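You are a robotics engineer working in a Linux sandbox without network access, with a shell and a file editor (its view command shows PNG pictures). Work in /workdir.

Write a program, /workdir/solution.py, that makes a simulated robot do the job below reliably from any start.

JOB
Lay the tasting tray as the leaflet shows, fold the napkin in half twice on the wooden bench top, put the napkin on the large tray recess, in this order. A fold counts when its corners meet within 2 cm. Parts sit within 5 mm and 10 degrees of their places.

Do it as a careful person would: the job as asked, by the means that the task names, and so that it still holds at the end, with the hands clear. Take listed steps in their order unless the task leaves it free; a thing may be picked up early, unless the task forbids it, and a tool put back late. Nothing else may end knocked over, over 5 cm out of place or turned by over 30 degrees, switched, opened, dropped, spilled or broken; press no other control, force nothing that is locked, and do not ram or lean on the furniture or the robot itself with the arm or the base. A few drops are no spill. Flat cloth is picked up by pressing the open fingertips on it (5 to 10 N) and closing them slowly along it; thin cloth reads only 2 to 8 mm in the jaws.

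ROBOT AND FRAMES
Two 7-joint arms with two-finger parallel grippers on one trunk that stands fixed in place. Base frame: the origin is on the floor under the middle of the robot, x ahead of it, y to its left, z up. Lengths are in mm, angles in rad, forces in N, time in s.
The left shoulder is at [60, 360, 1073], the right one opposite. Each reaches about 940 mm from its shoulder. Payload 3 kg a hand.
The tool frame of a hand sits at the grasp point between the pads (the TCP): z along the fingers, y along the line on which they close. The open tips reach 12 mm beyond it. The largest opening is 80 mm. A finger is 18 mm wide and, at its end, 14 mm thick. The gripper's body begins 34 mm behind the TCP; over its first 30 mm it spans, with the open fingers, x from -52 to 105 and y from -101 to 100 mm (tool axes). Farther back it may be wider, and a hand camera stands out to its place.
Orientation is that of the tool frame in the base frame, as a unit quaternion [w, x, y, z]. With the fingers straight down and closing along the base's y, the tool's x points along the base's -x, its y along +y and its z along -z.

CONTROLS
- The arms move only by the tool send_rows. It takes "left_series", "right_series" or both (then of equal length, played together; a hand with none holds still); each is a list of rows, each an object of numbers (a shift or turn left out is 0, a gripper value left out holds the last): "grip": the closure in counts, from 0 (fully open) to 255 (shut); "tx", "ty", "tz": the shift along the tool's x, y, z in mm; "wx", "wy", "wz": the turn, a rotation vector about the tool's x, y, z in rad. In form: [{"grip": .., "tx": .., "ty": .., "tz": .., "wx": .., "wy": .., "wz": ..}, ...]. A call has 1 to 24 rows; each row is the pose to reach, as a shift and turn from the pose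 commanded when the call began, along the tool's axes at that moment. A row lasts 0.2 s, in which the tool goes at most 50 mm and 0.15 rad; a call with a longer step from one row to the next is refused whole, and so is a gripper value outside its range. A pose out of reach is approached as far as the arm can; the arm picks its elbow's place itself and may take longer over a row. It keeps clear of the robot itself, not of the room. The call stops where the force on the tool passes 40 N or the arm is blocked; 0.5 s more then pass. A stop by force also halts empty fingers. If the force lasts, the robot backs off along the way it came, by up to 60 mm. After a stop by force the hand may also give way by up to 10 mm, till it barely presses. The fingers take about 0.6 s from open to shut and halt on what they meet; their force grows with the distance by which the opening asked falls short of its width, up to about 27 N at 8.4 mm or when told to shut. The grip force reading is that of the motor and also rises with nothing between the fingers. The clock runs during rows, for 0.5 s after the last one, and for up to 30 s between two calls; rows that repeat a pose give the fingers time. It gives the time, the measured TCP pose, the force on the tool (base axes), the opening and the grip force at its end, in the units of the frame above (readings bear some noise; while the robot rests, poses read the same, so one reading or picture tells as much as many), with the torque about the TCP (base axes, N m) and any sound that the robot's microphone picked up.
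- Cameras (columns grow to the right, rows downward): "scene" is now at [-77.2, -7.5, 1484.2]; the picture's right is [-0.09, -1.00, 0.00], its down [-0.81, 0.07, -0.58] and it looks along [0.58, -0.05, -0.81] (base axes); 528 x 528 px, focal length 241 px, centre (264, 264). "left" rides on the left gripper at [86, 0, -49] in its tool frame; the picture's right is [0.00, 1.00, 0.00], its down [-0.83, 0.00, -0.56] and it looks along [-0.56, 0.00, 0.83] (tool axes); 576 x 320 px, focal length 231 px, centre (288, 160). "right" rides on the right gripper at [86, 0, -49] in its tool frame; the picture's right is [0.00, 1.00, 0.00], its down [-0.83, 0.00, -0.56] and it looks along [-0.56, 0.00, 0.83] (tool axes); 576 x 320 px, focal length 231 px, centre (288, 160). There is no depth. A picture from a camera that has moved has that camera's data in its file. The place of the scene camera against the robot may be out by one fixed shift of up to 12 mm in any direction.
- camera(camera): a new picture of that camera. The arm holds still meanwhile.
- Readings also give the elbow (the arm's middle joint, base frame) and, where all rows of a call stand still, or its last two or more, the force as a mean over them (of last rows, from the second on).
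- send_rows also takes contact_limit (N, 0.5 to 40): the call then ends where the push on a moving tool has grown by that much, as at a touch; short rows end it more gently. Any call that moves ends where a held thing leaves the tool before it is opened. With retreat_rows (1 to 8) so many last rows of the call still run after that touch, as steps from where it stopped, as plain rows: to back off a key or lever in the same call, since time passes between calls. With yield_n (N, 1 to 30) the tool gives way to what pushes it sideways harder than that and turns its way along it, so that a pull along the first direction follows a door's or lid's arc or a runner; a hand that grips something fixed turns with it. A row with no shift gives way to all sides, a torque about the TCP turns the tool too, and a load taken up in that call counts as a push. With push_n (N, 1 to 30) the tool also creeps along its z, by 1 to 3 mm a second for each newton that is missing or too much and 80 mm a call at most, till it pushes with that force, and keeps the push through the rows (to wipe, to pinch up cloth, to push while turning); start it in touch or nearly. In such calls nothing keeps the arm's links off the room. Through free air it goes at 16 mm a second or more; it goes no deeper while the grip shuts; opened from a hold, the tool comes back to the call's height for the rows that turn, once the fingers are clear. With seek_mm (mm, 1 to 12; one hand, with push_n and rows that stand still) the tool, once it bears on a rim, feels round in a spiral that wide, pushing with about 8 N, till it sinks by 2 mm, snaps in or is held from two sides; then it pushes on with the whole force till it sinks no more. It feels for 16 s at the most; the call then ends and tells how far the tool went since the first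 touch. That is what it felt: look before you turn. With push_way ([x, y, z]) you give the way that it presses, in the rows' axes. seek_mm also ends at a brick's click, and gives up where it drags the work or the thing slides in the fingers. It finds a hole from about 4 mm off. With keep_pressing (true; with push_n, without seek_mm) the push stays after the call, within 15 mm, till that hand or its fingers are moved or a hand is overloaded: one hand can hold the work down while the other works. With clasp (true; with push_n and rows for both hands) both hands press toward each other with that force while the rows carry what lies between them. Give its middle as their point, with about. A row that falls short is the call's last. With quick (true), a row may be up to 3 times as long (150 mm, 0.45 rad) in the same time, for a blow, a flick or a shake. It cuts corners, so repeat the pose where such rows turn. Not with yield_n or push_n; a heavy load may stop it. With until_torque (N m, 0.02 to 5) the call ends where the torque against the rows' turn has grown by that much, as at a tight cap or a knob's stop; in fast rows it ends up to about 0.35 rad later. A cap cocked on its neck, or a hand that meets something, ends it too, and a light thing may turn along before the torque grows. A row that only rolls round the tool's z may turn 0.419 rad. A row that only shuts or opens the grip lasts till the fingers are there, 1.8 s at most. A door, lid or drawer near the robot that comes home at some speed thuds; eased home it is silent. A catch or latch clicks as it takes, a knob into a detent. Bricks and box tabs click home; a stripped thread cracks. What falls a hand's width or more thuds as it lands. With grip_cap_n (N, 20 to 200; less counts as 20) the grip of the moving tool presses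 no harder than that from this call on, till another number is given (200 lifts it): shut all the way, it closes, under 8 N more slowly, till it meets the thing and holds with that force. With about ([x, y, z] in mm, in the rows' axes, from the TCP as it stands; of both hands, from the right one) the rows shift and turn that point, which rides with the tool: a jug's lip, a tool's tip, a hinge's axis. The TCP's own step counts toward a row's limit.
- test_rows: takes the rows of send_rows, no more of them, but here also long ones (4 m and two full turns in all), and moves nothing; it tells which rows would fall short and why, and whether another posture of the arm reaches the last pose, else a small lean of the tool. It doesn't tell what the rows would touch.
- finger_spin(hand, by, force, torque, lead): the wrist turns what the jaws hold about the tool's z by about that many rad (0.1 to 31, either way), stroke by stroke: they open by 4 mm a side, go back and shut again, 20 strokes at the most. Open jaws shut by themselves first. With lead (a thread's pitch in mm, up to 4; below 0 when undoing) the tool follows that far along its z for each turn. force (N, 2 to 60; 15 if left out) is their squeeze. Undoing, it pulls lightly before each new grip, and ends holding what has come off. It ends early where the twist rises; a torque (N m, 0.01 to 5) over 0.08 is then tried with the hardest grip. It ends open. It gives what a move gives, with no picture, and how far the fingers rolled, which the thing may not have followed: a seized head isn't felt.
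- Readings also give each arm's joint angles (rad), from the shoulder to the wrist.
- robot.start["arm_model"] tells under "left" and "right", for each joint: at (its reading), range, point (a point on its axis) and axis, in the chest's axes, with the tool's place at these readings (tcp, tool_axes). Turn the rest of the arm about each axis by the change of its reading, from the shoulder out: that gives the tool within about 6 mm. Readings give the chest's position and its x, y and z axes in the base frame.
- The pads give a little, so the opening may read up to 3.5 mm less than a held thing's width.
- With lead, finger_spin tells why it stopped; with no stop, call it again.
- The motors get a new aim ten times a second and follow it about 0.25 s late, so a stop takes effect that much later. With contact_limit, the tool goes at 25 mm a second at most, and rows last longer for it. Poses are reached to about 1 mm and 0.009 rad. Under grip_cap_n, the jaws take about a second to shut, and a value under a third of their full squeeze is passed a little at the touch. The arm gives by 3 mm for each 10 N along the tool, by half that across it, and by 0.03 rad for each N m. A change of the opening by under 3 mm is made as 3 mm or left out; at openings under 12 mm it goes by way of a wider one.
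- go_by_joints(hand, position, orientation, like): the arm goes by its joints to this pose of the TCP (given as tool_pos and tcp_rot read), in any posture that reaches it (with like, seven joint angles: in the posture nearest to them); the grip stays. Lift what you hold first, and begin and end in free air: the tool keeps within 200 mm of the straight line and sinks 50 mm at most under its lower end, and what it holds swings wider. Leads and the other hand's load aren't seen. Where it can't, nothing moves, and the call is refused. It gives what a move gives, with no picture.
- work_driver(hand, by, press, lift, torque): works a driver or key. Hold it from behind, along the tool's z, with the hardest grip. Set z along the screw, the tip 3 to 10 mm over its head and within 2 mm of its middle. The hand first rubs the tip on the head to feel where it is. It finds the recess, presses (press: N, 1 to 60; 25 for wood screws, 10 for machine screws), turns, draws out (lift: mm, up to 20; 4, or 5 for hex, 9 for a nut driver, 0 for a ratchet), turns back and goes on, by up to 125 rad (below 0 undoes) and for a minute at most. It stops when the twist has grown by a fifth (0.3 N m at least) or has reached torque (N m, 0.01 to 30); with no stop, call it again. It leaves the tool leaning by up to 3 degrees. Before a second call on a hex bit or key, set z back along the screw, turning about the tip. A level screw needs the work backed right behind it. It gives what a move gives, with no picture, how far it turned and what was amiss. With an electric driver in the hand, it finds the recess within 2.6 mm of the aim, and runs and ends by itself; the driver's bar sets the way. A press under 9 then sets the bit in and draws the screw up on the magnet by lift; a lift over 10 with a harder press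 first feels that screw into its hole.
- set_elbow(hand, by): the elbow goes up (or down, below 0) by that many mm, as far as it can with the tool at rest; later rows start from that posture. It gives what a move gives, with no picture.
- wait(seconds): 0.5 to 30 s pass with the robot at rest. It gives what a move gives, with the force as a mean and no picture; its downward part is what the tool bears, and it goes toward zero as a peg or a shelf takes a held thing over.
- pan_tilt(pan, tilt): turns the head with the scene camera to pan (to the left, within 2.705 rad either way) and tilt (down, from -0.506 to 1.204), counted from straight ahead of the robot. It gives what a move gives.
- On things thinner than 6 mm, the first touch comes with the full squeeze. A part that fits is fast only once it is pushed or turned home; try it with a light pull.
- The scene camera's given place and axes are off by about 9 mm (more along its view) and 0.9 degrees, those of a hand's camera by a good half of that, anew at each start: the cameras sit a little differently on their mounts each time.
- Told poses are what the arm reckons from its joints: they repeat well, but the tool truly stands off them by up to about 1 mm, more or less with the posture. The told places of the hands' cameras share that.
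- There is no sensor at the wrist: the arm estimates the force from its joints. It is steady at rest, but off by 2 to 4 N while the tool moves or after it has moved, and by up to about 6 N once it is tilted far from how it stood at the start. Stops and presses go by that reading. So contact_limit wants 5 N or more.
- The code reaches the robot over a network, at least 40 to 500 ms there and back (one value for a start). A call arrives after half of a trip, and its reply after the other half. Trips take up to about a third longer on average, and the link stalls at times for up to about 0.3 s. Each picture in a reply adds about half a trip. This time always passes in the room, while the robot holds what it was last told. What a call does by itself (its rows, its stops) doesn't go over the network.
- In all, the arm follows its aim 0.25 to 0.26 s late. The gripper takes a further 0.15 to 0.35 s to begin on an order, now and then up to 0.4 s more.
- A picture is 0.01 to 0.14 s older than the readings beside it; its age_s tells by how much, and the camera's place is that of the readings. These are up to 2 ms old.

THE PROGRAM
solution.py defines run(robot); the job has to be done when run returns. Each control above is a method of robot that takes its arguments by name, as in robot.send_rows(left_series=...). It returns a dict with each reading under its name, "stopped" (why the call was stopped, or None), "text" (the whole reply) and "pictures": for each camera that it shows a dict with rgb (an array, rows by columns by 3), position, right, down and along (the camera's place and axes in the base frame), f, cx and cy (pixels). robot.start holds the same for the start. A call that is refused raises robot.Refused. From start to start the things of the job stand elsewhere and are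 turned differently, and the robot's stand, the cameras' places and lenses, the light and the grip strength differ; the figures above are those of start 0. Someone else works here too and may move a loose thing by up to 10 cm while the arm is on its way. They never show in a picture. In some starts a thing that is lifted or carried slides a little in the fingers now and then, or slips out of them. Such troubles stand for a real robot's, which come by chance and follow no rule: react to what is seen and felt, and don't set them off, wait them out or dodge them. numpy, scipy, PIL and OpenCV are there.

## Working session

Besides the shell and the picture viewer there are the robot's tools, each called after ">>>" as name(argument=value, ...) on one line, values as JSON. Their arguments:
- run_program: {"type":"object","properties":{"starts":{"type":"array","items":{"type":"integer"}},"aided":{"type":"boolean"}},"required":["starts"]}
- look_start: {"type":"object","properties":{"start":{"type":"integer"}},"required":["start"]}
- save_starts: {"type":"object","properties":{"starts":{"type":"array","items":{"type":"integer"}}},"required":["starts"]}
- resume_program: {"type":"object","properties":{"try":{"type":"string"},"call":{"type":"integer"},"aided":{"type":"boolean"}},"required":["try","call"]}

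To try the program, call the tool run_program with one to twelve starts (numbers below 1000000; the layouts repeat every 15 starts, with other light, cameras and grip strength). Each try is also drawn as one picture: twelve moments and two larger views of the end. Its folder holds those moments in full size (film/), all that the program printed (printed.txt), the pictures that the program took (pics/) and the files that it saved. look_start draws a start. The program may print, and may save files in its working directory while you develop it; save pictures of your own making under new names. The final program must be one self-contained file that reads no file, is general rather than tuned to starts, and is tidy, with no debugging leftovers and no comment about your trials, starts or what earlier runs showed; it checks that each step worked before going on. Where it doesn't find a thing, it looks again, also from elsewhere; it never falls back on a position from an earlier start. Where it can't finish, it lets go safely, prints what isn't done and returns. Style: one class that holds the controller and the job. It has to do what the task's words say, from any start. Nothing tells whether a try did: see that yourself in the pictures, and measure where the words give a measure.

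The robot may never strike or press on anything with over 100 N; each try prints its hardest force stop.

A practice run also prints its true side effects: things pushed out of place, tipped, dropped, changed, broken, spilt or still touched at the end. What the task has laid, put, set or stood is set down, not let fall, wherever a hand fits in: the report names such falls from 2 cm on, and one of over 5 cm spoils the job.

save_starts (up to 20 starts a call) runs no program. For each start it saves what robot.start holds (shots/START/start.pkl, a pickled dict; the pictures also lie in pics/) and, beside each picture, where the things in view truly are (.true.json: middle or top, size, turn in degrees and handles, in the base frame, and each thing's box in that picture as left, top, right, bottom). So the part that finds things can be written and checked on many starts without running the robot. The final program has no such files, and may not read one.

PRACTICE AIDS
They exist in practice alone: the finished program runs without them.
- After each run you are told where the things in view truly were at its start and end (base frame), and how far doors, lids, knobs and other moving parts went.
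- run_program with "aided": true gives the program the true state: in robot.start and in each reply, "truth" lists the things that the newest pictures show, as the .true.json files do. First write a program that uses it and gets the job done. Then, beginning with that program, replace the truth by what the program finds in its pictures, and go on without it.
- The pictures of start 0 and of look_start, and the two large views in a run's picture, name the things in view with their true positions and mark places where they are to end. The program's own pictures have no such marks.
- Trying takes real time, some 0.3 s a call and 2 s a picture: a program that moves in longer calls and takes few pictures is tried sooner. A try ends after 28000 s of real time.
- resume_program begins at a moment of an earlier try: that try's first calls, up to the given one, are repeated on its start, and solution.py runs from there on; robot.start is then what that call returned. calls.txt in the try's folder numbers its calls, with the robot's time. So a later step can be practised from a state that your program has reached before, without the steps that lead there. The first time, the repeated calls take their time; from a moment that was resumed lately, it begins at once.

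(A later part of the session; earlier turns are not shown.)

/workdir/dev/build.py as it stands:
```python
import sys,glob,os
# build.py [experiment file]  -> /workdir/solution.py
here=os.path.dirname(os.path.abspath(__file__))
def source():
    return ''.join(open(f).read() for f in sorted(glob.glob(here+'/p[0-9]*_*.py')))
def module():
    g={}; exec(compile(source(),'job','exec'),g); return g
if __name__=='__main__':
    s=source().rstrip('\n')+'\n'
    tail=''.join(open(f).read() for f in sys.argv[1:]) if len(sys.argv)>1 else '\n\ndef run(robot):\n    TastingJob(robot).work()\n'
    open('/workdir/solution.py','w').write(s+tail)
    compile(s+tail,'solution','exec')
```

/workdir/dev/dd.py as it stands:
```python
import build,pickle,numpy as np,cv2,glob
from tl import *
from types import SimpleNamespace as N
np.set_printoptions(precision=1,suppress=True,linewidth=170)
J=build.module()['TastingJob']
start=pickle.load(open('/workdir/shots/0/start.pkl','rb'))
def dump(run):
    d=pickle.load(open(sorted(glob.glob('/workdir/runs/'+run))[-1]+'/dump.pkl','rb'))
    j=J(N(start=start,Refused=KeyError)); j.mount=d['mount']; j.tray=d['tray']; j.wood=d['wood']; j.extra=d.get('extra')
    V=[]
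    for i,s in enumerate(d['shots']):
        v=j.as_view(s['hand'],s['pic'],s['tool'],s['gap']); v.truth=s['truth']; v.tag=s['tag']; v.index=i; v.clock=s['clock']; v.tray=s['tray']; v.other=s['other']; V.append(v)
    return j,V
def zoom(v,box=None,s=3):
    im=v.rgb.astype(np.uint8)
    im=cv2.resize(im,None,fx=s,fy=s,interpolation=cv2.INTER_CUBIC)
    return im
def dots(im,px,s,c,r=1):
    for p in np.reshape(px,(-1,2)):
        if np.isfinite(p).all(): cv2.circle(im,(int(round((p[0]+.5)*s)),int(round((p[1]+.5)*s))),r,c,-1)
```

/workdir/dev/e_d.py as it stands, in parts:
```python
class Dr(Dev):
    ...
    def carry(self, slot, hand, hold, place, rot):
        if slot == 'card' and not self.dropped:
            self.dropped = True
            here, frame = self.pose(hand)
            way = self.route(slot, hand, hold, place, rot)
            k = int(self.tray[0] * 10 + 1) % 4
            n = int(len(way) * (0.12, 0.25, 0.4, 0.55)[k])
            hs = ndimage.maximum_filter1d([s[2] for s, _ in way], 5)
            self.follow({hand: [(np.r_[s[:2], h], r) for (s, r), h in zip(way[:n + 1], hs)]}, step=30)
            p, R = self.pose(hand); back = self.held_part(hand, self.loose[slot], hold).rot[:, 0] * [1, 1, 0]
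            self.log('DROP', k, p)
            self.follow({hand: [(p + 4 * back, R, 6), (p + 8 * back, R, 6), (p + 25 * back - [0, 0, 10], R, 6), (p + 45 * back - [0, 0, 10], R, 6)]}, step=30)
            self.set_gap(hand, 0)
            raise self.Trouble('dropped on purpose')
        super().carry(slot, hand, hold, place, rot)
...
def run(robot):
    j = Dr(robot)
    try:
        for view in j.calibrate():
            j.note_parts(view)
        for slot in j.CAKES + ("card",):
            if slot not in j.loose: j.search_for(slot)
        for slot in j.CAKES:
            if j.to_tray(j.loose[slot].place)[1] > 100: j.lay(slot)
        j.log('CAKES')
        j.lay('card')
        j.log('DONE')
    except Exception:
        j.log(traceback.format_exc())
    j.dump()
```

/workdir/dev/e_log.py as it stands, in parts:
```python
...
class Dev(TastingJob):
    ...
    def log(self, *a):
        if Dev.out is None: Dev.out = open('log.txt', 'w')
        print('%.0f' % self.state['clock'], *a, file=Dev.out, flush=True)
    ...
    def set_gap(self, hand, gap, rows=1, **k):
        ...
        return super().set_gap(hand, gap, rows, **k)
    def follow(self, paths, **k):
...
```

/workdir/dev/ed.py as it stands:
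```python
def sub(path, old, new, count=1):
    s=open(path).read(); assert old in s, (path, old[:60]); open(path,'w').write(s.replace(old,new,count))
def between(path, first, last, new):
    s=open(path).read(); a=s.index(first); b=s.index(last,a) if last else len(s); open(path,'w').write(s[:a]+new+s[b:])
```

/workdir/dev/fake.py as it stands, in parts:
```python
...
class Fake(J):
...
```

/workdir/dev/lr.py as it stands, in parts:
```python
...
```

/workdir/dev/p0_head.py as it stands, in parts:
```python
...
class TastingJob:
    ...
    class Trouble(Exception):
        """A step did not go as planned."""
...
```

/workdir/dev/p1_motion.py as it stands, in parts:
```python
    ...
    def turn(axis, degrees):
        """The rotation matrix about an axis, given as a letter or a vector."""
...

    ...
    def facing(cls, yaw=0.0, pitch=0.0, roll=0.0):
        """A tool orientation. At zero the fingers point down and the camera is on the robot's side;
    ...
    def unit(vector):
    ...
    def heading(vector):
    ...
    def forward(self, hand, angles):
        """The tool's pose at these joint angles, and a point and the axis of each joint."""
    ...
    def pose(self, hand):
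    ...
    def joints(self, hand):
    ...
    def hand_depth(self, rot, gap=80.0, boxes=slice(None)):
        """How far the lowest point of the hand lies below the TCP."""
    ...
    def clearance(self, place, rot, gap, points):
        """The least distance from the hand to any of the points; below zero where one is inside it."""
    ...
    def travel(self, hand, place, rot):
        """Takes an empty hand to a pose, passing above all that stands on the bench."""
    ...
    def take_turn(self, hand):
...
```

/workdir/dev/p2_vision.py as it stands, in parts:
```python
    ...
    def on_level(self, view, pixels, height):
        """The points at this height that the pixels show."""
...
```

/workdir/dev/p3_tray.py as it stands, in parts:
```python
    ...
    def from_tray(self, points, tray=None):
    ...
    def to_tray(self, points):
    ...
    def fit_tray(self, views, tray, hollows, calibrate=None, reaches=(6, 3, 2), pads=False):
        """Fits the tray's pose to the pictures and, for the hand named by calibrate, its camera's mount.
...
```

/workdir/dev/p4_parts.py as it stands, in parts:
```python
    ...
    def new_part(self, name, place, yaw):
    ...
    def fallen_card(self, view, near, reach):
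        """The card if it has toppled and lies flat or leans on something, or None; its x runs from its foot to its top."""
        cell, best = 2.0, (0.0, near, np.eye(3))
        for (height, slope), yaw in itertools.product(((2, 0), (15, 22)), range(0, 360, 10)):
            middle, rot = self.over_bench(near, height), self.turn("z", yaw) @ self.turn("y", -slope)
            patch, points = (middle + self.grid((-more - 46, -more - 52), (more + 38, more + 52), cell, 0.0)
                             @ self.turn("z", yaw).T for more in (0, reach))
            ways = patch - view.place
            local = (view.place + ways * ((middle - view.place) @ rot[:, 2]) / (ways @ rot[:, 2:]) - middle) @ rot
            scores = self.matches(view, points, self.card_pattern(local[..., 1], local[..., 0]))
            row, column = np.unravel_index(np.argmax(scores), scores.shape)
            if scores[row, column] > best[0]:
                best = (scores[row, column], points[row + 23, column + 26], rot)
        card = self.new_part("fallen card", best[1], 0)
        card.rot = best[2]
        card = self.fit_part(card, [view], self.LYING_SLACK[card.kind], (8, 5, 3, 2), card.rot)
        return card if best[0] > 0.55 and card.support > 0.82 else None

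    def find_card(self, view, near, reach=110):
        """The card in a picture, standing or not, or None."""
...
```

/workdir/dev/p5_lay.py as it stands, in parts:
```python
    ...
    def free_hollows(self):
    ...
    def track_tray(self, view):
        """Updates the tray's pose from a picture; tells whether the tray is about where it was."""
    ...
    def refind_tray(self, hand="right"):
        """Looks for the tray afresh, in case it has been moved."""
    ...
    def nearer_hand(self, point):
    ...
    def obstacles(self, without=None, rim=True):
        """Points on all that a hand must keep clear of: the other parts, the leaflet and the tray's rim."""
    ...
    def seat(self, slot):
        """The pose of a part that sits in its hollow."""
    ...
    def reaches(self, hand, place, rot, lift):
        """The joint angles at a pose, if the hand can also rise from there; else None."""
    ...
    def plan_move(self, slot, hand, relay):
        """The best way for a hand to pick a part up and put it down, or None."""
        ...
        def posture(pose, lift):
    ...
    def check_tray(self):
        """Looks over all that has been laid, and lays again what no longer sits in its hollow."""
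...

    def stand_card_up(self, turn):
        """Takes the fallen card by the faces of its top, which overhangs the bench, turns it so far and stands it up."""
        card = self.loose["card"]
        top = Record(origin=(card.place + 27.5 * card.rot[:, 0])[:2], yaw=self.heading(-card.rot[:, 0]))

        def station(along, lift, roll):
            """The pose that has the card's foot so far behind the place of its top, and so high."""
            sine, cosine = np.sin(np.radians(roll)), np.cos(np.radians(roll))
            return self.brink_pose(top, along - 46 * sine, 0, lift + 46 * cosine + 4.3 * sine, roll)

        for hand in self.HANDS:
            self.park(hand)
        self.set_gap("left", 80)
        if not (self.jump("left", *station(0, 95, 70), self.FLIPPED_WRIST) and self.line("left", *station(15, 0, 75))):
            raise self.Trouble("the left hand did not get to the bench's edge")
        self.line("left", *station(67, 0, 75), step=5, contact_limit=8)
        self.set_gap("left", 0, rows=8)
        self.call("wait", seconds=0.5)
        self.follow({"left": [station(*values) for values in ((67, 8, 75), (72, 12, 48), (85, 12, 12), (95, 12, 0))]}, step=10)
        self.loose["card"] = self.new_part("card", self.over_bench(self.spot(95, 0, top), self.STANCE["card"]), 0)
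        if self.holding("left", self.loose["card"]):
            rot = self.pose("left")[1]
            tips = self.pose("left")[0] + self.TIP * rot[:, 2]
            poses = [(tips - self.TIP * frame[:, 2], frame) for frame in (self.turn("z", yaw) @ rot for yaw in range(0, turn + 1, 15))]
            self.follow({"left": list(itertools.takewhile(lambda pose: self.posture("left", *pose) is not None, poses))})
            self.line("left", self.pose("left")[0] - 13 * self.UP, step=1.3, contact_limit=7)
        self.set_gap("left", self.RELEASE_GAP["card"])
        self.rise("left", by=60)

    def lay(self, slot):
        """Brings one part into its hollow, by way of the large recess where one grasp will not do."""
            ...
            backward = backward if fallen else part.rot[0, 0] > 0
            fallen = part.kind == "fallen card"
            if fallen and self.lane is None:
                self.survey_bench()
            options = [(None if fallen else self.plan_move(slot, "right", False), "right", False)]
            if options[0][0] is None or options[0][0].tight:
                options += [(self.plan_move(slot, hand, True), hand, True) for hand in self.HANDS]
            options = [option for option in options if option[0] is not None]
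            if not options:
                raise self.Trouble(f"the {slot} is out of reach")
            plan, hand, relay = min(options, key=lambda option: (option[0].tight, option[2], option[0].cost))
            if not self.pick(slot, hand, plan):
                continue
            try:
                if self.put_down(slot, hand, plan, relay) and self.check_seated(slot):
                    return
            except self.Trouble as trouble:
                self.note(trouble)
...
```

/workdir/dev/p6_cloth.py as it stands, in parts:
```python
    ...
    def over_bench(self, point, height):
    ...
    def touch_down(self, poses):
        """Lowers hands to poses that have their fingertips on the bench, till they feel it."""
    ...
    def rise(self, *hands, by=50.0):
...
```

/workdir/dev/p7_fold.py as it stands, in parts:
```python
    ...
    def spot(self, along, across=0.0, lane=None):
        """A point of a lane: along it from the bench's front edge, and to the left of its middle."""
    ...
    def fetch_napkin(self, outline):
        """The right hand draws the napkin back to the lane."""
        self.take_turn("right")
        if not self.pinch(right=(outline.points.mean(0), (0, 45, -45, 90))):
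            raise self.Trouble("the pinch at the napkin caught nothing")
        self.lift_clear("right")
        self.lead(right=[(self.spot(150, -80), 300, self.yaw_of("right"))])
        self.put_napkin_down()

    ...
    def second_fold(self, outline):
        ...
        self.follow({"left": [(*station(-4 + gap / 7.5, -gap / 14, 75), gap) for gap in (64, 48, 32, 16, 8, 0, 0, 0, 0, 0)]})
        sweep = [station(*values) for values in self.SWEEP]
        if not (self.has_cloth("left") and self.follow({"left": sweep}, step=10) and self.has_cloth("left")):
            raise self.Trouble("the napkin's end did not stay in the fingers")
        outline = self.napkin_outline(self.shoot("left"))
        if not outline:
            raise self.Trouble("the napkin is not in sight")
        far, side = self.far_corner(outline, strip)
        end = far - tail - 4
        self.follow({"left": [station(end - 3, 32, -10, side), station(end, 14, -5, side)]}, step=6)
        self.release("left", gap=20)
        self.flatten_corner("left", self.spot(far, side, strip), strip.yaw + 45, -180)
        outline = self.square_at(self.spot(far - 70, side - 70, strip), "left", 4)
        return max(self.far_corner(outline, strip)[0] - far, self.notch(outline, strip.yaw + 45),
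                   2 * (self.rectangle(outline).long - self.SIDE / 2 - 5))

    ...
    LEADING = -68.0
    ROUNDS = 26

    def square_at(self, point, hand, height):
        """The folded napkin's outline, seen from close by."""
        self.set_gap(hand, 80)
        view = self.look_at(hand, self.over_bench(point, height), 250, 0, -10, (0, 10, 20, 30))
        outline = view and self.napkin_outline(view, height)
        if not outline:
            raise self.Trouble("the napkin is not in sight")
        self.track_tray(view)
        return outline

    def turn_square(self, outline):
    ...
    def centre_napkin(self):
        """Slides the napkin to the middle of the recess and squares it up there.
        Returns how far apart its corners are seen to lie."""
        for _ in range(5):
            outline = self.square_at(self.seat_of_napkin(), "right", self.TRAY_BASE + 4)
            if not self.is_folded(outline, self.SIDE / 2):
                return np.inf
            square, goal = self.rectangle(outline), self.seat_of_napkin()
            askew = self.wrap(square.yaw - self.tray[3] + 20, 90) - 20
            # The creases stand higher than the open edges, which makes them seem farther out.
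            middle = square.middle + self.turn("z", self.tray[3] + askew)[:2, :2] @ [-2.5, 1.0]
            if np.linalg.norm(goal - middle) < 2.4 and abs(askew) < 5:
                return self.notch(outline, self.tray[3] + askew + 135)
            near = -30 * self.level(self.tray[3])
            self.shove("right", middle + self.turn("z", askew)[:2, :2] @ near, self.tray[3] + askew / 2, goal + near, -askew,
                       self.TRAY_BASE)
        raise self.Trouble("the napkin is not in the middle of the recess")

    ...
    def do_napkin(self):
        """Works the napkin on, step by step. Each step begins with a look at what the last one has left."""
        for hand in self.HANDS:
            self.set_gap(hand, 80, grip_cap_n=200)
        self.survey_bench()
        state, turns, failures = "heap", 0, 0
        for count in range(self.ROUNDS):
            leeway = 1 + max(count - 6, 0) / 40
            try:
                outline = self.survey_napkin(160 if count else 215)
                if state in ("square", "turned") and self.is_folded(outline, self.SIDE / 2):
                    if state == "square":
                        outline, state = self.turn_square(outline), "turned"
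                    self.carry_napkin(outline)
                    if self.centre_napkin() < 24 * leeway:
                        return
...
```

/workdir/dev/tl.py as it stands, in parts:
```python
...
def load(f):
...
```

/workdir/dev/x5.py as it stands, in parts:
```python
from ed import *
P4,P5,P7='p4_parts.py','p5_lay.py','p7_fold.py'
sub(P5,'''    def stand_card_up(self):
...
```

```bash
cd /workdir/dev; python3 lr.py 057_start34 3 0.75 r 337 385; cat > t_l.py <<'E'
from dd import *
import time
j,V=dump('057_start34')
for v in V:
    if 337<v.clock<390 and v.hand=='right':
        j.tray=v.tray; T=[t for t in v.truth if 'card' in t['name']]
        if not T: continue
        t=T[0]; near=j.seat('card').place; t0=time.time()
        c=j.find_card(v,near)
        print(int(v.clock),j.to_tray(t['centre']),t['tilt'],None if c is None else (c.kind,j.to_tray(c.place),j.heading(c.rot[:,0]),np.degrees(np.arcsin(c.rot[2,0])),c.support),'%.1f'%(time.time()-t0))
E
python3 t_l.py
```

```text
11
346 [ 53.8 -99.   24. ] 56 None 0.8
348 [ 53.8 -99.   24. ] 56 None 0.8
351 [  55.3 -100.    24. ] 56 None 0.9
354 [  55.3 -100.    24. ] 56 None 0.8
357 [  55.3 -100.    24. ] 56 None 0.9
359 [  55.3 -100.    24. ] 56 None 1.0
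361 [  55.3 -100.    24. ] 56 None 1.1
364 [  55.3 -100.    24. ] 56 None 1.1
367 [  55.3 -100.    24. ] 56 None 1.1
370 [  55.3 -100.    24. ] 56 None 1.0
372 [  55.3 -100.    24. ] 56 None 0.9
```

View /tmp/a.png

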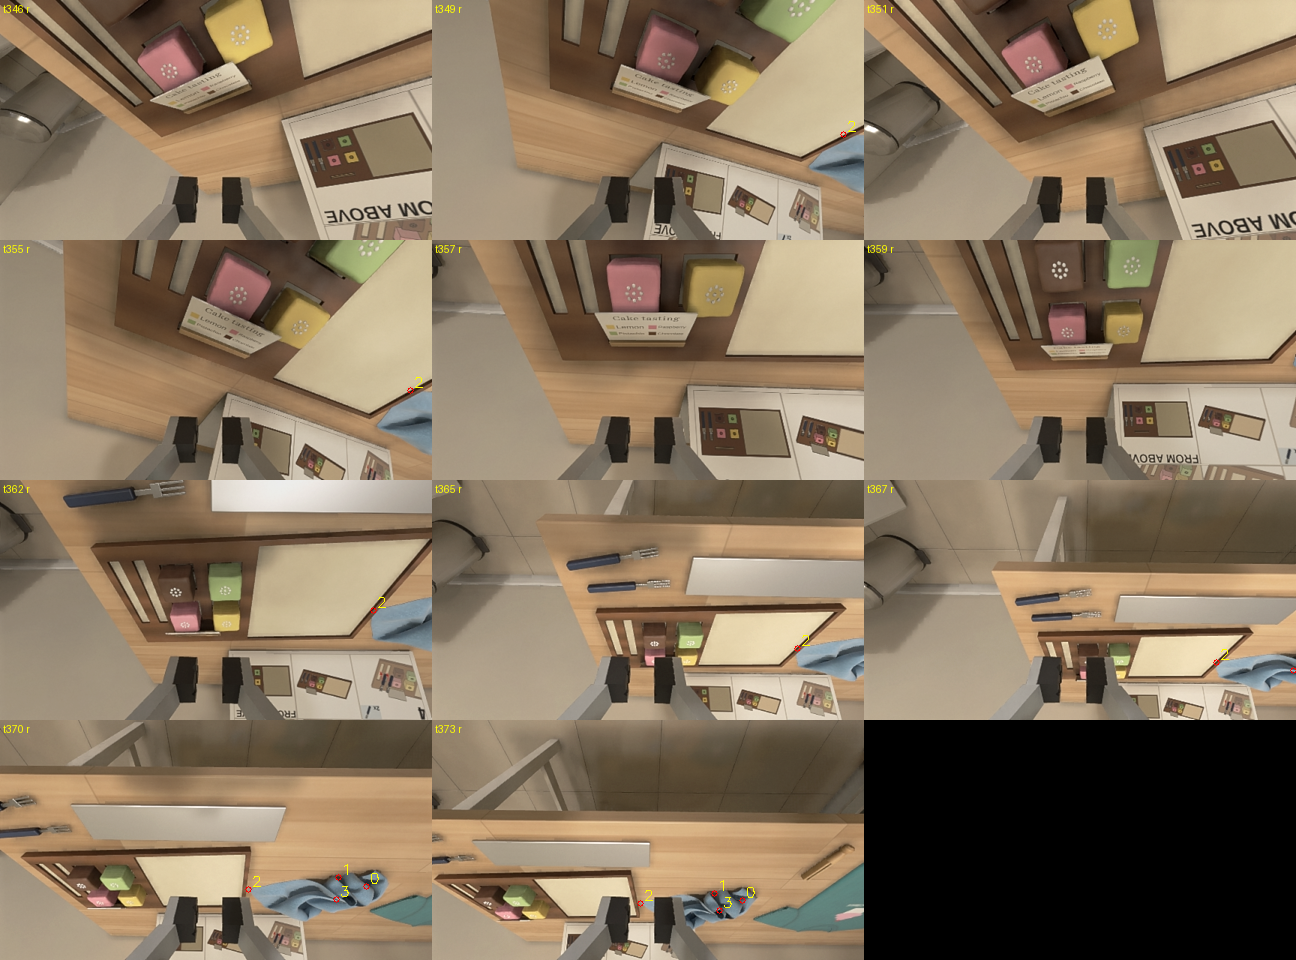

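```bash
cd /workdir/dev; for k in 4 5 6 7; do cp p${k}_*.py old13_p$k.txt; done
python3 - <<'E'
from ed import *
sub('p4_parts.py','((2, 0), (15, 22))','((2, 0), (15, 22), (35, 34))')
sub('p5_lay.py','''    def stand_card_up(self, turn):''','''    def draw_card_clear(self):
        """Draws the fallen card to an open place, with the shut fingers pressed on its foot. Tells whether they got at it."""
        card = self.loose["card"]
        foot, hand = card.place + card.rot @ [-32, 0, 4.3], self.nearer_hand(card.place)
        x, y, _ = self.to_tray(foot)
        way = [self.over_bench(self.spot(110), 8.6)]
        if (np.abs([x, y]) < self.TRAY_HALF).all():
            way = [self.from_tray((x, max(y, 70), 8.6)), self.from_tray((-15, 100, 8.6))]
        outward = self.unit((foot - self.forward(hand, self.joints(hand))[2][1]) * [1, 1, 0])
        others = self.obstacles("card", rim=False)
        for lean, yaw in itertools.product((0, 8, 16, 24, 32), (-90, 0, 90, 160, -160)):
            rot = self.turn(np.cross(outward, self.UP), lean) @ self.facing(self.heading(outward) + yaw)
            depth = self.hand_depth(rot, 0.0, slice(2, None))
            shift = depth * self.UP + (10 * (lean > 0) * outward - self.TIP * rot[:, 2]) * [1, 1, 0]
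            if self.hand_depth(rot, 0.0, slice(2)) < depth - 4 and all(
                    self.clearance(point + shift, rot, 0.0, others) > 1
                    and self.reaches(hand, point + shift + 4 * (outward - self.UP), rot, 55) is not None
                    for point in (foot, (foot + way[0]) / 2, *way)):
                break
        else:
            return False
        self.take_turn(hand)
        self.set_gap(hand, 0)
        if self.travel(hand, foot + shift + 50 * self.UP, rot):
            self.touch_down({hand: (foot + shift, rot)})
            self.follow({hand: [(point + shift, rot) for point in way]}, step=4, push_n=5)
            card.place = card.place + (self.pose(hand)[0] - foot - shift) * [1, 1, 0]
            self.rise(hand)
        self.set_gap(hand, 80)
        return True

    def stand_card_up(self, turn):''')
sub('p5_lay.py','''            if not options:
                raise self.Trouble(f"the {slot} is out of reach")''','''            if fallen and all(plan.tight for plan, *_ in options) and self.draw_card_clear():
                continue
            if not options:
                raise self.Trouble(f"the {slot} is out of reach")''')
sub('p7_fold.py','end = far - tail - 4','end = far - tail / 2 - 15')
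sub('p7_fold.py','[-2.5, 1.0]','[-3.0, 0.0]')
E
python3 t_l.py
cat > t_m.py <<'E'
from dd import *
import sys,time
for s in (46,47,48,50,51,52,53,56,57,58,59):
    j,V=dump('063_start%d'%s); d=pickle.load(open('/workdir/runs/063_start%d/dump.pkl'%s,'rb')); j.laid=d['laid']; out=[]
    for v in V:
        if 'square_at' in v.tag and v.hand=='right':
            j.tray=v.tray.copy(); tr,sh=j.fit_tray([v],j.tray,j.free_hollows(),reaches=(7,3,2)); out.append('%.2f %s'%(sh,(tr-j.tray)[[0,1,3]]))
    print(s,out)
E
python3 t_m.py
```

```text
346 [ 53.8 -99.   24. ] 56 None 1.1
348 [ 53.8 -99.   24. ] 56 None 1.0
351 [  55.3 -100.    24. ] 56 None 1.0
354 [  55.3 -100.    24. ] 56 None 1.0
357 [  55.3 -100.    24. ] 56 None 1.0
359 [  55.3 -100.    24. ] 56 None 1.1
361 [  55.3 -100.    24. ] 56 None 1.2
364 [  55.3 -100.    24. ] 56 None 1.1
367 [  55.3 -100.    24. ] 56 None 1.1
370 [  55.3 -100.    24. ] 56 None 1.0
372 [  55.3 -100.    24. ] 56 None 1.1
46 ['1.00 [ 0.4  0.4 -0. ]', '1.00 [ 0.1  0.1 -0. ]']
47 ['0.98 [ 0.2 -1.2 -0. ]', '1.00 [ 0. -0.  0.]']
48 ['0.98 [ 1.5 -0.6 -0. ]', '1.00 [ 0.2 -0.2  0. ]']
50 ['1.00 [-0.4  0.1 -0. ]', '1.00 [ 0.1 -0.2  0. ]']
51 ['0.98 [ 0.9 -0.2  0. ]', '1.00 [-0.1 -0.1 -0. ]', '1.00 [-0.2 -0.1  0. ]']
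52 ['0.99 [ 0.1 -0.5 -0.1]', '1.00 [ 0.2 -0.2 -0. ]']
53 ['0.97 [ 0.7 -0.3 -0.1]', '1.00 [-0.3  0.1  0. ]']
56 ['1.00 [ 1.2 -0.5 -0. ]', '1.00 [-0.5 -0.2 -0. ]']
57 ['1.00 [ 0.4 -0.5  0. ]', '1.00 [-0.6 -0.3 -0.1]']
58 ['0.98 [ 0.8 -0.2 -0. ]', '1.00 [-0.3 -0.2  0. ]', '1.00 [0.4 0.1 0. ]']
59 ['0.98 [ 0.  -0.3 -0.1]', '1.00 [0.1 0.4 0.1]']
```

```bash
cd /workdir/dev; python3 - <<'E'
from ed import *
sub('p7_fold.py','''        self.track_tray(view)
        return outline
''','''        if not self.track_tray(view) and hand == "right":
            self.refind_tray()
        return outline
''')
sub('p7_fold.py','''        self.take_turn("right")
        if np.linalg.norm(square.middle''','''        self.take_turn("right")
        self.refind_tray()
        if np.linalg.norm(square.middle''')
sub('p7_fold.py','ROUNDS = 26','ROUNDS = 34')
sub('p7_fold.py','max(count - 6, 0) / 40','max(count - 6, 0) / 55')
E
cat > t_l.py <<'E'
from dd import *
import time,build
src=build.source().replace("        return card if best[0] > 0.55 and card.support > 0.82 else None","        print('   best %.2f'%best[0],self.to_tray(best[1]),'%.0f %.0f'%(self.heading(best[2][:,0]),np.degrees(np.arcsin(best[2][2,0]))),'fit',self.to_tray(card.place),'%.0f %.0f sup %.2f'%(self.heading(card.rot[:,0]),np.degrees(np.arcsin(card.rot[2,0])),card.support))\n        return card if best[0] > 0.55 and card.support > 0.82 else None")
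g={}; exec(src,g); J.fallen_card=g['TastingJob'].fallen_card
j,V=dump('057_start34')
for v in V:
    if 337<v.clock<362 and v.hand=='right':
        j.tray=v.tray; T=[t for t in v.truth if 'card' in t['name']]
        if not T: continue
        t=T[0]; near=j.seat('card').place; t0=time.time()
        c=j.find_card(v,near)
        print(int(v.clock),j.to_tray(t['centre']),t['tilt'],None if c is None else (c.kind,j.to_tray(c.place),j.heading(c.rot[:,0]),np.degrees(np.arcsin(c.rot[2,0])),c.support),'%.1f'%(time.time()-t0))
E
python3 t_l.py; sed -n 20,54p p4_parts.py; sed -n 68,88p p4_parts.py
```

```text
   best 0.40 [ 135.7 -143.6    6.3] 0 22 fit [ 135.7 -143.6    6.3] 0 22 sup 0.00
346 [ 53.8 -99.   24. ] 56 None 0.7
   best 0.39 [ 136.7 -159.7    6.3] 0 22 fit [ 136.7 -159.7    6.3] 0 22 sup 0.00
348 [ 53.8 -99.   24. ] 56 None 0.7
   best 0.43 [  59.8 -107.1    6.3] 180 22 fit [ 49.  -99.2  27.4] -176 33 sup 0.98
351 [  55.3 -100.    24. ] 56 None 0.7
   best 0.41 [ 60.4 -95.1   6.3] 180 22 fit [ 49.  -99.9  27.1] -177 33 sup 1.00
354 [  55.3 -100.    24. ] 56 None 0.7
   best 0.41 [  62.1 -101.2    6.3] 180 22 fit [ 48.9 -99.7  27.5] -177 33 sup 1.00
357 [  55.3 -100.    24. ] 56 None 0.7
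   best 0.38 [ 141.  -161.6    6.3] 0 22 fit [ 141.  -161.6    6.3] 0 22 sup 0.00
359 [  55.3 -100.    24. ] 56 None 0.9
   best 0.32 [ 155.7 -148.4   -6.7] 0 0 fit [ 155.7 -148.4   -6.7] 0 0 sup 0.00
361 [  55.3 -100.    24. ] 56 None 1.0
            tint = tints[np.linalg.norm(tints - tint, axis=1) < 0.08].mean(0)
        self.wood[view.hand] = tint

    def tones(self, view):
        """Three images that are zero on lit wood: rosy (against green), cool (against warm) and light."""
        if not hasattr(view, "tones"):
            tint = self.chroma(view.smooth) - self.wood[view.hand]
            rosy, cool = tint @ [0.85, 0.5], tint @ [-0.5, 0.85]
            light = np.log(view.smooth[..., 1] + 4.0)
            woody = (np.abs(rosy) < 0.035) & (np.abs(cool) < 0.08)
            light -= np.percentile(light[woody] if woody.sum() > 2000 else light, 60)
            view.tones = np.stack([rosy, cool, light], -1).astype(np.float32)
        return view.tones

    def likeness(self, view, name):
        """An image that is one where the colour is that of the named thing, and zero where it is not."""
        rosy, cool, light = np.moveaxis(self.tones(view), -1, 0)

        def ramp(values, none, full):
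            return np.clip((values - none) / (full - none), 0, 1)

        if name in ("lemon", "pistachio"):
            yellow = np.maximum(ramp(rosy - 0.3 * cool, -0.27, -0.21), ramp(view.smooth[..., 0], 245, 252))
            return ramp(rosy, -0.07, -0.16) * ramp(cool, 0.24, 0.14) * (yellow if name == "lemon" else 1 - yellow)
        if name == "raspberry":
            return ramp(rosy, 0.1, 0.21) * ramp(cool, 0.45, 0.35) * ramp(cool - 0.15 * light, -0.02, 0.08)
        if name == "chocolate":
            return ramp(light, -0.05, -0.4) * ramp(rosy, 0.01, 0.05) * ramp(rosy, 0.22, 0.17) * ramp(cool, 0.36, 0.28)
        if name.endswith("card"):
            return ramp(cool, 0.02, 0.16) * ramp(cool, 0.4, 0.3) * ramp(np.abs(rosy), 0.12, 0.07)
        if name == "napkin":
            return (ramp(cool, 0.18, 0.3) * ramp(rosy, -0.04, -0.08) * ramp(rosy + 0.1 * cool, -0.3, -0.22)
                    * ramp(view.smooth[..., 0], 235, 215))
        return ramp(cool, 0.12, 0.38) * ramp(light, -0.05, -0.45) * ramp(rosy, -0.1, -0.06)

    def hull_points(self, kind):
        half, radius = self.SHAPES[kind]
        ways = self.unit([w for w in itertools.product((0, 1), repeat=3) if any(w)])
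        return np.concatenate([(np.array(half) - radius + radius * ways) * signs
                               for signs in itertools.product((-1, 1), repeat=3)])

    def outline(self, view, part):
        """Points along a part's outline in the picture (part frame), their pixels and outward normals."""
        corners = self.hull_points(part.kind)
        pixels = self.project(view, part.place + corners @ part.rot.T)
        order = cv2.convexHull(pixels.astype(np.float32), returnPoints=False).ravel()
        points, normals = [], []
        for a, b in zip(order, np.roll(order, -1)):
            count = min(int(np.linalg.norm(pixels[b] - pixels[a]) / 3), 14)
            normal = self.unit(pixels[b] - pixels[a])[::-1] * [1, -1]
            for t in (np.arange(count) + 0.5) / max(count, 1):
                points.append(corners[a] + t * (corners[b] - corners[a]))
                normals.append(normal * np.sign(normal @ (pixels[a] - pixels.mean(0))))
        points = np.array(points).reshape(-1, 3)
        return points, self.project(view, part.place + points @ part.rot.T), np.array(normals).reshape(-1, 2)
```

```bash
cd /workdir/dev; python3 - <<'E'
from ed import *
sub('p4_parts.py','((2, 0), (15, 22), (35, 34))','((2, 0), (15, 22))')
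sub('p4_parts.py','best[0] > 0.55 and card.support > 0.82 else None','card.support > max(0.82, 1.35 - best[0]) and card.rot[2, 2] > 0.7 else None')
E
cat > t_n.py <<'E'
from dd import *
import sys
n=0
for s in sys.argv[1:]:
    j,V=dump(s)
    for v in V:
        T=[t for t in v.truth if 'card' in t['name']]
        if v.tray is None or not any(k in v.tag for k in ('search_for','inspect','check_seated')) or v.index%2: continue
        j.tray=v.tray; near=j.on_level(v,v.centre,j.bench+20)
        c=j.fallen_card(v,near,150); n+=1
        if c is not None: print(s,int(v.clock),v.tag,c.place,'%.0f %.2f'%(np.degrees(np.arcsin(c.rot[2,0])),c.support),[(t['centre'],t['tilt']) for t in T])
print(n)
E
(python3 t_n.py 063_start4{6,7,8,9} 063_start50 057_start34 > /tmp/n1.txt &) ; python3 t_n.py 063_start5{1,2,3,6,7,8} ; sleep 15; cat /tmp/n1.txt
```

```text
063_start52 333 inspect/inspect/lay [ 887.4 -131.8  755.4] -2 1.00 [([879.0, -131.0, 757.0], 90)]
063_start52 342 inspect/inspect/lay [ 889.6 -132.   757.3] 3 0.88 [([879.0, -131.0, 757.0], 90)]
063_start53 33 search_for/search_for/lay_tray [640.6 119.2 757.2] 3 0.86 [([621.0, 130.0, 773.0], 0)]
96
063_start47 324 inspect/inspect/lay [ 867.4 -150.   749.8] -6 0.91 [([860.0, -151.0, 752.0], 94)]
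063_start47 335 inspect/inspect/lay [ 869.7 -151.9  748.7] -6 0.96 [([860.0, -151.0, 752.0], 94)]
057_start34 176 inspect/inspect/lay [ 741.9 -323.3  753.2] 13 0.84 [([593.0, 83.0, 773.0], 0)]
104
```

```bash
cd /workdir/dev; python3 - <<'E'
from ed import *
sub('p4_parts.py','card.support > max(0.82, 1.35 - best[0]) and card.rot[2, 2] > 0.7 else None','best[0] > 0.37 and card.support > (0.82 if best[0] > 0.55 else 0.95) else None')
s=open('e_d.py').read()
a=s.index("            k = int(self.tray[0]"); b=s.index("            raise self.Trouble('dropped")
s=s[:a]+'''            Y = (45, -5, 45, -50, -90)[int(self.robot.start['pictures']['scene']['rgb'].astype(np.int64).sum()) % 5]
            n = next((i for i, (s, r) in enumerate(way) if self.to_tray(s)[1] < Y), len(way) - 1)
            hs = ndimage.maximum_filter1d([s[2] for s, _ in way], 5)
            P = [(np.r_[s[:2], h], r) for (s, r), h in zip(way, hs)]
            self.follow({hand: P[:n + 1:2]}, step=30)
            p, R = self.pose(hand); self.log('DROP', Y, self.to_tray(p))
            self.follow({hand: [(p + [0, -k, 3 * k], R, 6) for k in (0, 2, 6, 10)]}, step=30)
            self.set_gap(hand, 0)
'''+s[b:]
s=s.replace("            if j.to_tray(j.loose[slot].place)[1] > 100: j.lay(slot)","            j.lay(slot)").replace("        j.log('DONE')","        j.check_tray(); j.log('DONE')")
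s=s.replace("    def stand_card_up(","    def draw_card_clear(self):\n        self.log('DRAW from', self.to_tray(self.loose['card'].place)); r = super().draw_card_clear(); self.log('DRAWN', r, self.to_tray(self.loose['card'].place), self.pose('right')[1][:, 2] * 10); return r\n    def stand_card_up(")
open('e_d2.py','w').write(s)
E
cat > t_o.py <<'E'
from fake import *
for run in ('063_start46','063_start52','063_start58','063_start49'):
    f=Fake(run); d=pickle.load(open('/workdir/runs/'+run+'/dump.pkl','rb')); f.lane=d['more']['lane']; f.laid={k:f.seat(k) for k in f.CAKES}
    for x,y,z,yaw,sl in ((92,34,8,0,0),(60,46,3,0,0),(95,-40,6,0,0),(95,-95,6,0,0),(49,-99,27,180,33),(30,60,2,180,0)):
        c=f.new_part('fallen card',f.from_tray((x,y,z)),0); c.rot=f.turn('z',f.tray[3]+yaw)@f.turn('y',-sl); f.loose={'card':c}
        pl=[f.plan_move('card',h,True) for h in f.HANDS]
        f.touch_down=lambda P:print('      touch',[(f.to_tray(p).round(),'lean %.0f yaw %.0f'%(np.degrees(np.arccos(-R[2,2])),f.heading(R[:,1])-90)) for p,R in P.values()])
        print(run,(x,y,yaw),[p and (round(p.cost),p.tight) for p in pl]); print('      ',f.draw_card_clear())
E
python3 t_o.py 2>&1 | grep -v near
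```

```text
063_start46 (92, 34, 0) [None, None]
       False
063_start46 (60, 46, 0) [None, None]
      touch [(array([33., 48., 24.]), 'lean 24 yaw -145')]
       True
063_start46 (95, -40, 0) [None, None]
       False
063_start46 (95, -95, 0) [None, None]
       False
063_start46 (49, -99, 180) [None, None]
       False
063_start46 (30, 60, 180) [None, None]
       False
063_start52 (92, 34, 0) [None, None]
      touch [(array([65., 35., 29.]), 'lean 24 yaw -146')]
       True
063_start52 (60, 46, 0) [None, (1, False)]
      touch [(array([36., 49., 21.]), 'lean 8 yaw -73')]
       True
063_start52 (95, -40, 0) [None, None]
       False
063_start52 (95, -95, 0) [None, (34, True)]
       False
063_start52 (49, -99, 180) [None, None]
       False
063_start52 (30, 60, 180) [None, None]
      touch [(array([67., 62., 23.]), 'lean 24 yaw -72')]
       True
063_start58 (92, 34, 0) [None, None]
      touch [(array([65., 35., 29.]), 'lean 24 yaw -151')]
       True
063_start58 (60, 46, 0) [None, (2, False)]
      touch [(array([36., 47., 21.]), 'lean 8 yaw -78')]
       True
063_start58 (95, -40, 0) [None, None]
       False
063_start58 (95, -95, 0) [None, None]
       False
063_start58 (49, -99, 180) [None, None]
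       False
063_start58 (30, 60, 180) [None, None]
      touch [(array([67., 61., 23.]), 'lean 24 yaw -78')]
       True
063_start49 (92, 34, 0) [None, None]
      touch [(array([67., 35., 28.]), 'lean 16 yaw -78')]
       True
063_start49 (60, 46, 0) [None, (0, False)]
      touch [(array([28., 46., 19.]), 'lean 0 yaw -77')]
       True
063_start49 (95, -40, 0) [None, None]
      touch [(array([ 70., -40.,  26.]), 'lean 16 yaw -193')]
       True
063_start49 (95, -95, 0) [None, None]
      touch [(array([ 70., -95.,  26.]), 'lean 16 yaw -197')]
       True
063_start49 (49, -99, 180) [None, None]
       False
063_start49 (30, 60, 180) [None, None]
      touch [(array([69., 61., 22.]), 'lean 16 yaw -77')]
       True
```

```bash
cd /workdir/dev; cat > t_p.py <<'E'
from fake import *
print(start['arm_model']['right']['range'])
for run in ('063_start46','063_start52','063_start58'):
    f=Fake(run); f.laid={k:f.seat(k) for k in f.CAKES}; f.loose={}
    others=f.obstacles('card',rim=False)
    for x,y in ((60,34),(63,-40),(63,-95),(80,-99),(62,60),(90,60)):
        foot=f.from_tray((x,y,10)); outward=f.unit((foot-f.forward('right',f.joints('right'))[2][1])*[1,1,0]); o=[]
        for yaw in (-90,0,90,160,-160,-130):
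            for lean in range(0,56,4):
                rot=f.turn(np.cross(outward,f.UP),lean)@f.facing(f.heading(outward)+yaw)
                depth=f.hand_depth(rot,0.0,slice(2,None)); shift=depth*f.UP+(10*(lean>0)*outward-f.TIP*rot[:,2])*[1,1,0]
                if f.posture('right',foot+shift,rot) is not None:
                    o.append('%d: l%d body%.0f cl%.0f'%(yaw,lean,depth-f.hand_depth(rot,0.0,slice(2)),f.clearance(foot+shift,rot,0.0,others))); break
        print(run[-2:],(x,y),' | '.join(o))
E
python3 t_p.py
```

```text
[[-2.86234, 2.86234], [-1.72788, 1.72788], [-2.86234, 2.86234], [0.10472, 3.03687], [-2.86234, 2.86234], [-0.57596, 3.12414], [-3.64774, 2.07694]]
46 (60, 34) -90: l32 body-7 cl-16 | 0: l32 body-12 cl-7 | 90: l32 body-7 cl-10 | 160: l32 body2 cl-14 | -160: l32 body2 cl3 | -130: l32 body-11 cl10
46 (63, -40) -90: l24 body7 cl-11 | 0: l24 body3 cl-14 | 90: l24 body7 cl-12 | 160: l24 body14 cl-6 | -160: l24 body14 cl-1 | -130: l24 body4 cl-12
46 (63, -95) -90: l20 body13 cl-5 | 0: l20 body10 cl-10 | 90: l20 body13 cl-6 | 160: l20 body20 cl3 | -160: l20 body20 cl3 | -130: l20 body11 cl-6
46 (80, -99) -90: l28 body-0 cl-16 | 0: l28 body-4 cl-18 | 90: l28 body-0 cl-16 | 160: l28 body8 cl-4 | -160: l28 body8 cl-9 | -130: l28 body-3 cl-13
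46 (62, 60) -90: l36 body-14 cl-4 | 0: l36 body-19 cl-3 | 90: l36 body-14 cl1 | 160: l36 body-3 cl-17 | -160: l36 body-3 cl12 | -130: l36 body-18 cl29
46 (90, 60) 
52 (60, 34) -90: l12 body27 cl6 | 0: l12 body25 cl7 | 90: l12 body27 cl7 | 160: l12 body31 cl8 | -160: l12 body31 cl16 | -130: l16 body18 cl17
52 (63, -40) -90: l8 body33 cl6 | 0: l8 body32 cl9 | 90: l8 body33 cl7 | 160: l8 body36 cl6 | -160: l8 body36 cl8 | -130: l12 body26 cl2
52 (63, -95) -90: l4 body40 cl3 | 0: l4 body39 cl16 | 90: l4 body40 cl4 | 160: l4 body41 cl1 | -160: l4 body41 cl3 | -130: l8 body33 cl5
52 (80, -99) -90: l12 body27 cl-2 | 0: l12 body25 cl4 | 90: l12 body27 cl-2 | 160: l12 body31 cl-1 | -160: l12 body31 cl-1 | -130: l12 body26 cl0
52 (62, 60) -90: l16 body20 cl5 | 0: l16 body18 cl14 | 90: l16 body20 cl12 | 160: l16 body25 cl3 | -160: l16 body25 cl23 | -130: l16 body18 cl18
52 (90, 60) -90: l24 body7 cl1 | 0: l28 body-4 cl18 | 90: l24 body7 cl8 | 160: l24 body14 cl-4 | -160: l24 body14 cl13 | -130: l28 body-3 cl16
58 (60, 34) -90: l16 body20 cl3 | 0: l16 body18 cl11 | 90: l16 body20 cl3 | 160: l16 body25 cl3 | -160: l16 body25 cl15 | -130: l16 body18 cl19
58 (63, -40) -90: l16 body20 cl-0 | 0: l16 body18 cl-4 | 90: l16 body20 cl-0 | 160: l16 body25 cl4 | -160: l16 body25 cl8 | -130: l16 body18 cl-2
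58 (63, -95) -90: l16 body20 cl-1 | 0: l16 body18 cl-4 | 90: l16 body20 cl-1 | 160: l16 body25 cl6 | -160: l16 body25 cl4 | -130: l16 body18 cl-3
58 (80, -99) -90: l20 body13 cl-6 | 0: l20 body10 cl-6 | 90: l20 body13 cl-6 | 160: l20 body20 cl2 | -160: l20 body20 cl-2 | -130: l20 body11 cl-5
58 (62, 60) -90: l16 body20 cl18 | 0: l16 body18 cl11 | 90: l16 body20 cl18 | 160: l16 body25 cl2 | -160: l16 body25 cl20 | -130: l20 body11 cl25
58 (90, 60) -90: l28 body-0 cl15 | 0: l28 body-4 cl16 | 90: l28 body-0 cl18 | 160: l28 body8 cl-9 | -160: l28 body8 cl20 | -130: l28 body-3 cl18
```

```bash
cd /workdir/dev; python3 - <<'E'
from ed import *
between('p5_lay.py','    def draw_card_clear(self):','    def stand_card_up(self, turn):','''    def draw_card_clear(self):
        """Draws the fallen card to an open place under the tips of the shut fingers; tells whether they can get at it.
        They press on its foot, or on its paper if that lies flat and is the nearer end."""
        card, hand = self.loose["card"], self.nearer_hand(self.loose["card"].place)
        outward = self.unit((card.place - self.forward(hand, self.joints(hand))[2][1]) * [1, 1, 0])
        by_paper = card.rot[:, 0] @ outward < 0 and card.rot[2, 0] < 0.15
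        first = card.place + card.rot @ ([10, 0, 0] if by_paper else [-32, 0, 4.3])
        x, y, _ = self.to_tray(first)
        height = 2.0 if by_paper else 8.6
        way = [self.over_bench(self.spot(110), height)]
        if (np.abs([x, y]) < self.TRAY_HALF).all():
            way = [self.from_tray((x, max(y, 28), height + self.TRAY_DEPTH * (y < 0))), self.from_tray((-25, 90, height))]
        others = self.obstacles("card", rim=False)
        for lean, yaw in itertools.product(range(0, 37, 4), (-90, 0, 90, -160, 160)):
            rot = self.turn(np.cross(outward, self.UP), lean) @ self.facing(self.heading(outward) + yaw)
            depth = self.hand_depth(rot, 0.0, slice(2, None))
            shift = depth * self.UP + (10 * (lean > 0) * outward - self.TIP * rot[:, 2]) * [1, 1, 0]
            if self.hand_depth(rot, 0.0, slice(2)) < depth + height - 7 and all(
                    self.clearance(point + shift, rot, 0.0, others) > 0
                    and self.posture(hand, point + shift - 2 * self.UP, rot) is not None
                    for point in (first, (first + way[0]) / 2, *way)):
                break
        else:
            return False
        self.take_turn(hand)
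        self.set_gap(hand, 0)
        if self.travel(hand, first + shift + 50 * self.UP, rot):
            self.touch_down({hand: (first + shift, rot)})
            self.follow({hand: [(point + shift, rot) for point in way]}, step=4, push_n=5)
            card.place = card.place + (self.pose(hand)[0] - first - shift) * [1, 1, 0]
            self.rise(hand)
        self.set_gap(hand, 80)
        return True

''')
E
cat ed.py; grep -n -A3 "return True" p5_lay.py | tail -12; python3 t_o.py 2>&1 | grep -v near
```

```text
def sub(path, old, new, count=1):
    s=open(path).read(); assert old in s, (path, old[:60]); open(path,'w').write(s.replace(old,new,count))
def between(path, first, last, new):
    s=open(path).read(); a=s.index(first); b=s.index(last,a) if last else len(s); open(path,'w').write(s[:a]+new+s[b:])
65-
66-    def refind_tray(self, hand="right"):
--
356:        return True
357-
358-    def held_part(self, hand, part, hold):
359-        """A part with the pose that it has if it is still held so."""
--
606:        return True
607-
608-    def stand_card_up(self, turn):
609-        """Takes the fallen card by the faces of its top, which overhangs the bench, turns it so far and stands it up."""
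063_start46 (92, 34, 0) [None, None]
      touch [(array([63., 35., 30.]), 'lean 32 yaw -148')]
       True
063_start46 (60, 46, 0) [None, None]
      touch [(array([34., 48., 22.]), 'lean 20 yaw 16')]
       True
063_start46 (95, -40, 0) [None, None]
       False
063_start46 (95, -95, 0) [None, None]
       False
063_start46 (49, -99, 180) [None, None]
       False
063_start46 (30, 60, 180) [None, None]
      touch [(array([26., 62., 18.]), 'lean 20 yaw -252')]
       True
063_start52 (92, 34, 0) [None, None]
      touch [(array([67., 36., 27.]), 'lean 12 yaw -75')]
       True
063_start52 (60, 46, 0) [None, (1, False)]
      touch [(array([37., 49., 20.]), 'lean 4 yaw -73')]
       True
063_start52 (95, -40, 0) [None, None]
      touch [(array([ 70., -39.,  25.]), 'lean 12 yaw -80')]
       True
063_start52 (95, -95, 0) [None, (34, True)]
      touch [(array([ 70., -94.,  25.]), 'lean 12 yaw -83')]
       True
063_start52 (49, -99, 180) [None, None]
      touch [(array([ 84., -98.,  29.]), 'lean 20 yaw -154')]
       True
063_start52 (30, 60, 180) [None, None]
      touch [(array([20., 60., 14.]), 'lean 0 yaw -72')]
       True
063_start58 (92, 34, 0) [None, None]
      touch [(array([67., 35., 28.]), 'lean 16 yaw -80')]
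       True
063_start58 (60, 46, 0) [None, (2, False)]
      touch [(array([36., 47., 21.]), 'lean 8 yaw -79')]
       True
063_start58 (95, -40, 0) [None, None]
      touch [(array([ 70., -40.,  26.]), 'lean 16 yaw -155')]
       True
063_start58 (95, -95, 0) [None, None]
      touch [(array([ 70., -95.,  26.]), 'lean 16 yaw -159')]
       True
063_start58 (49, -99, 180) [None, None]
      touch [(array([ 84., -99.,  29.]), 'lean 20 yaw -160')]
       True
063_start58 (30, 60, 180) [None, None]
      touch [(array([29., 61., 15.]), 'lean 4 yaw -77')]
       True
063_start49 (92, 34, 0) [None, None]
      touch [(array([68., 35., 26.]), 'lean 8 yaw -79')]
       True
063_start49 (60, 46, 0) [None, (0, False)]
      touch [(array([28., 46., 19.]), 'lean 0 yaw -78')]
       True
063_start49 (95, -40, 0) [None, None]
      touch [(array([ 71., -40.,  24.]), 'lean 8 yaw -84')]
       True
063_start49 (95, -95, 0) [None, None]
      touch [(array([ 71., -95.,  24.]), 'lean 8 yaw -88')]
       True
063_start49 (49, -99, 180) [None, None]
      touch [(array([ 85., -99.,  29.]), 'lean 16 yaw -88')]
       True
063_start49 (30, 60, 180) [None, None]
      touch [(array([20., 60., 14.]), 'lean 0 yaw -76')]
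       True
```

```bash
cd /workdir/dev; python3 build.py e_log.py e_d2.py
```

```text
(no output)
```

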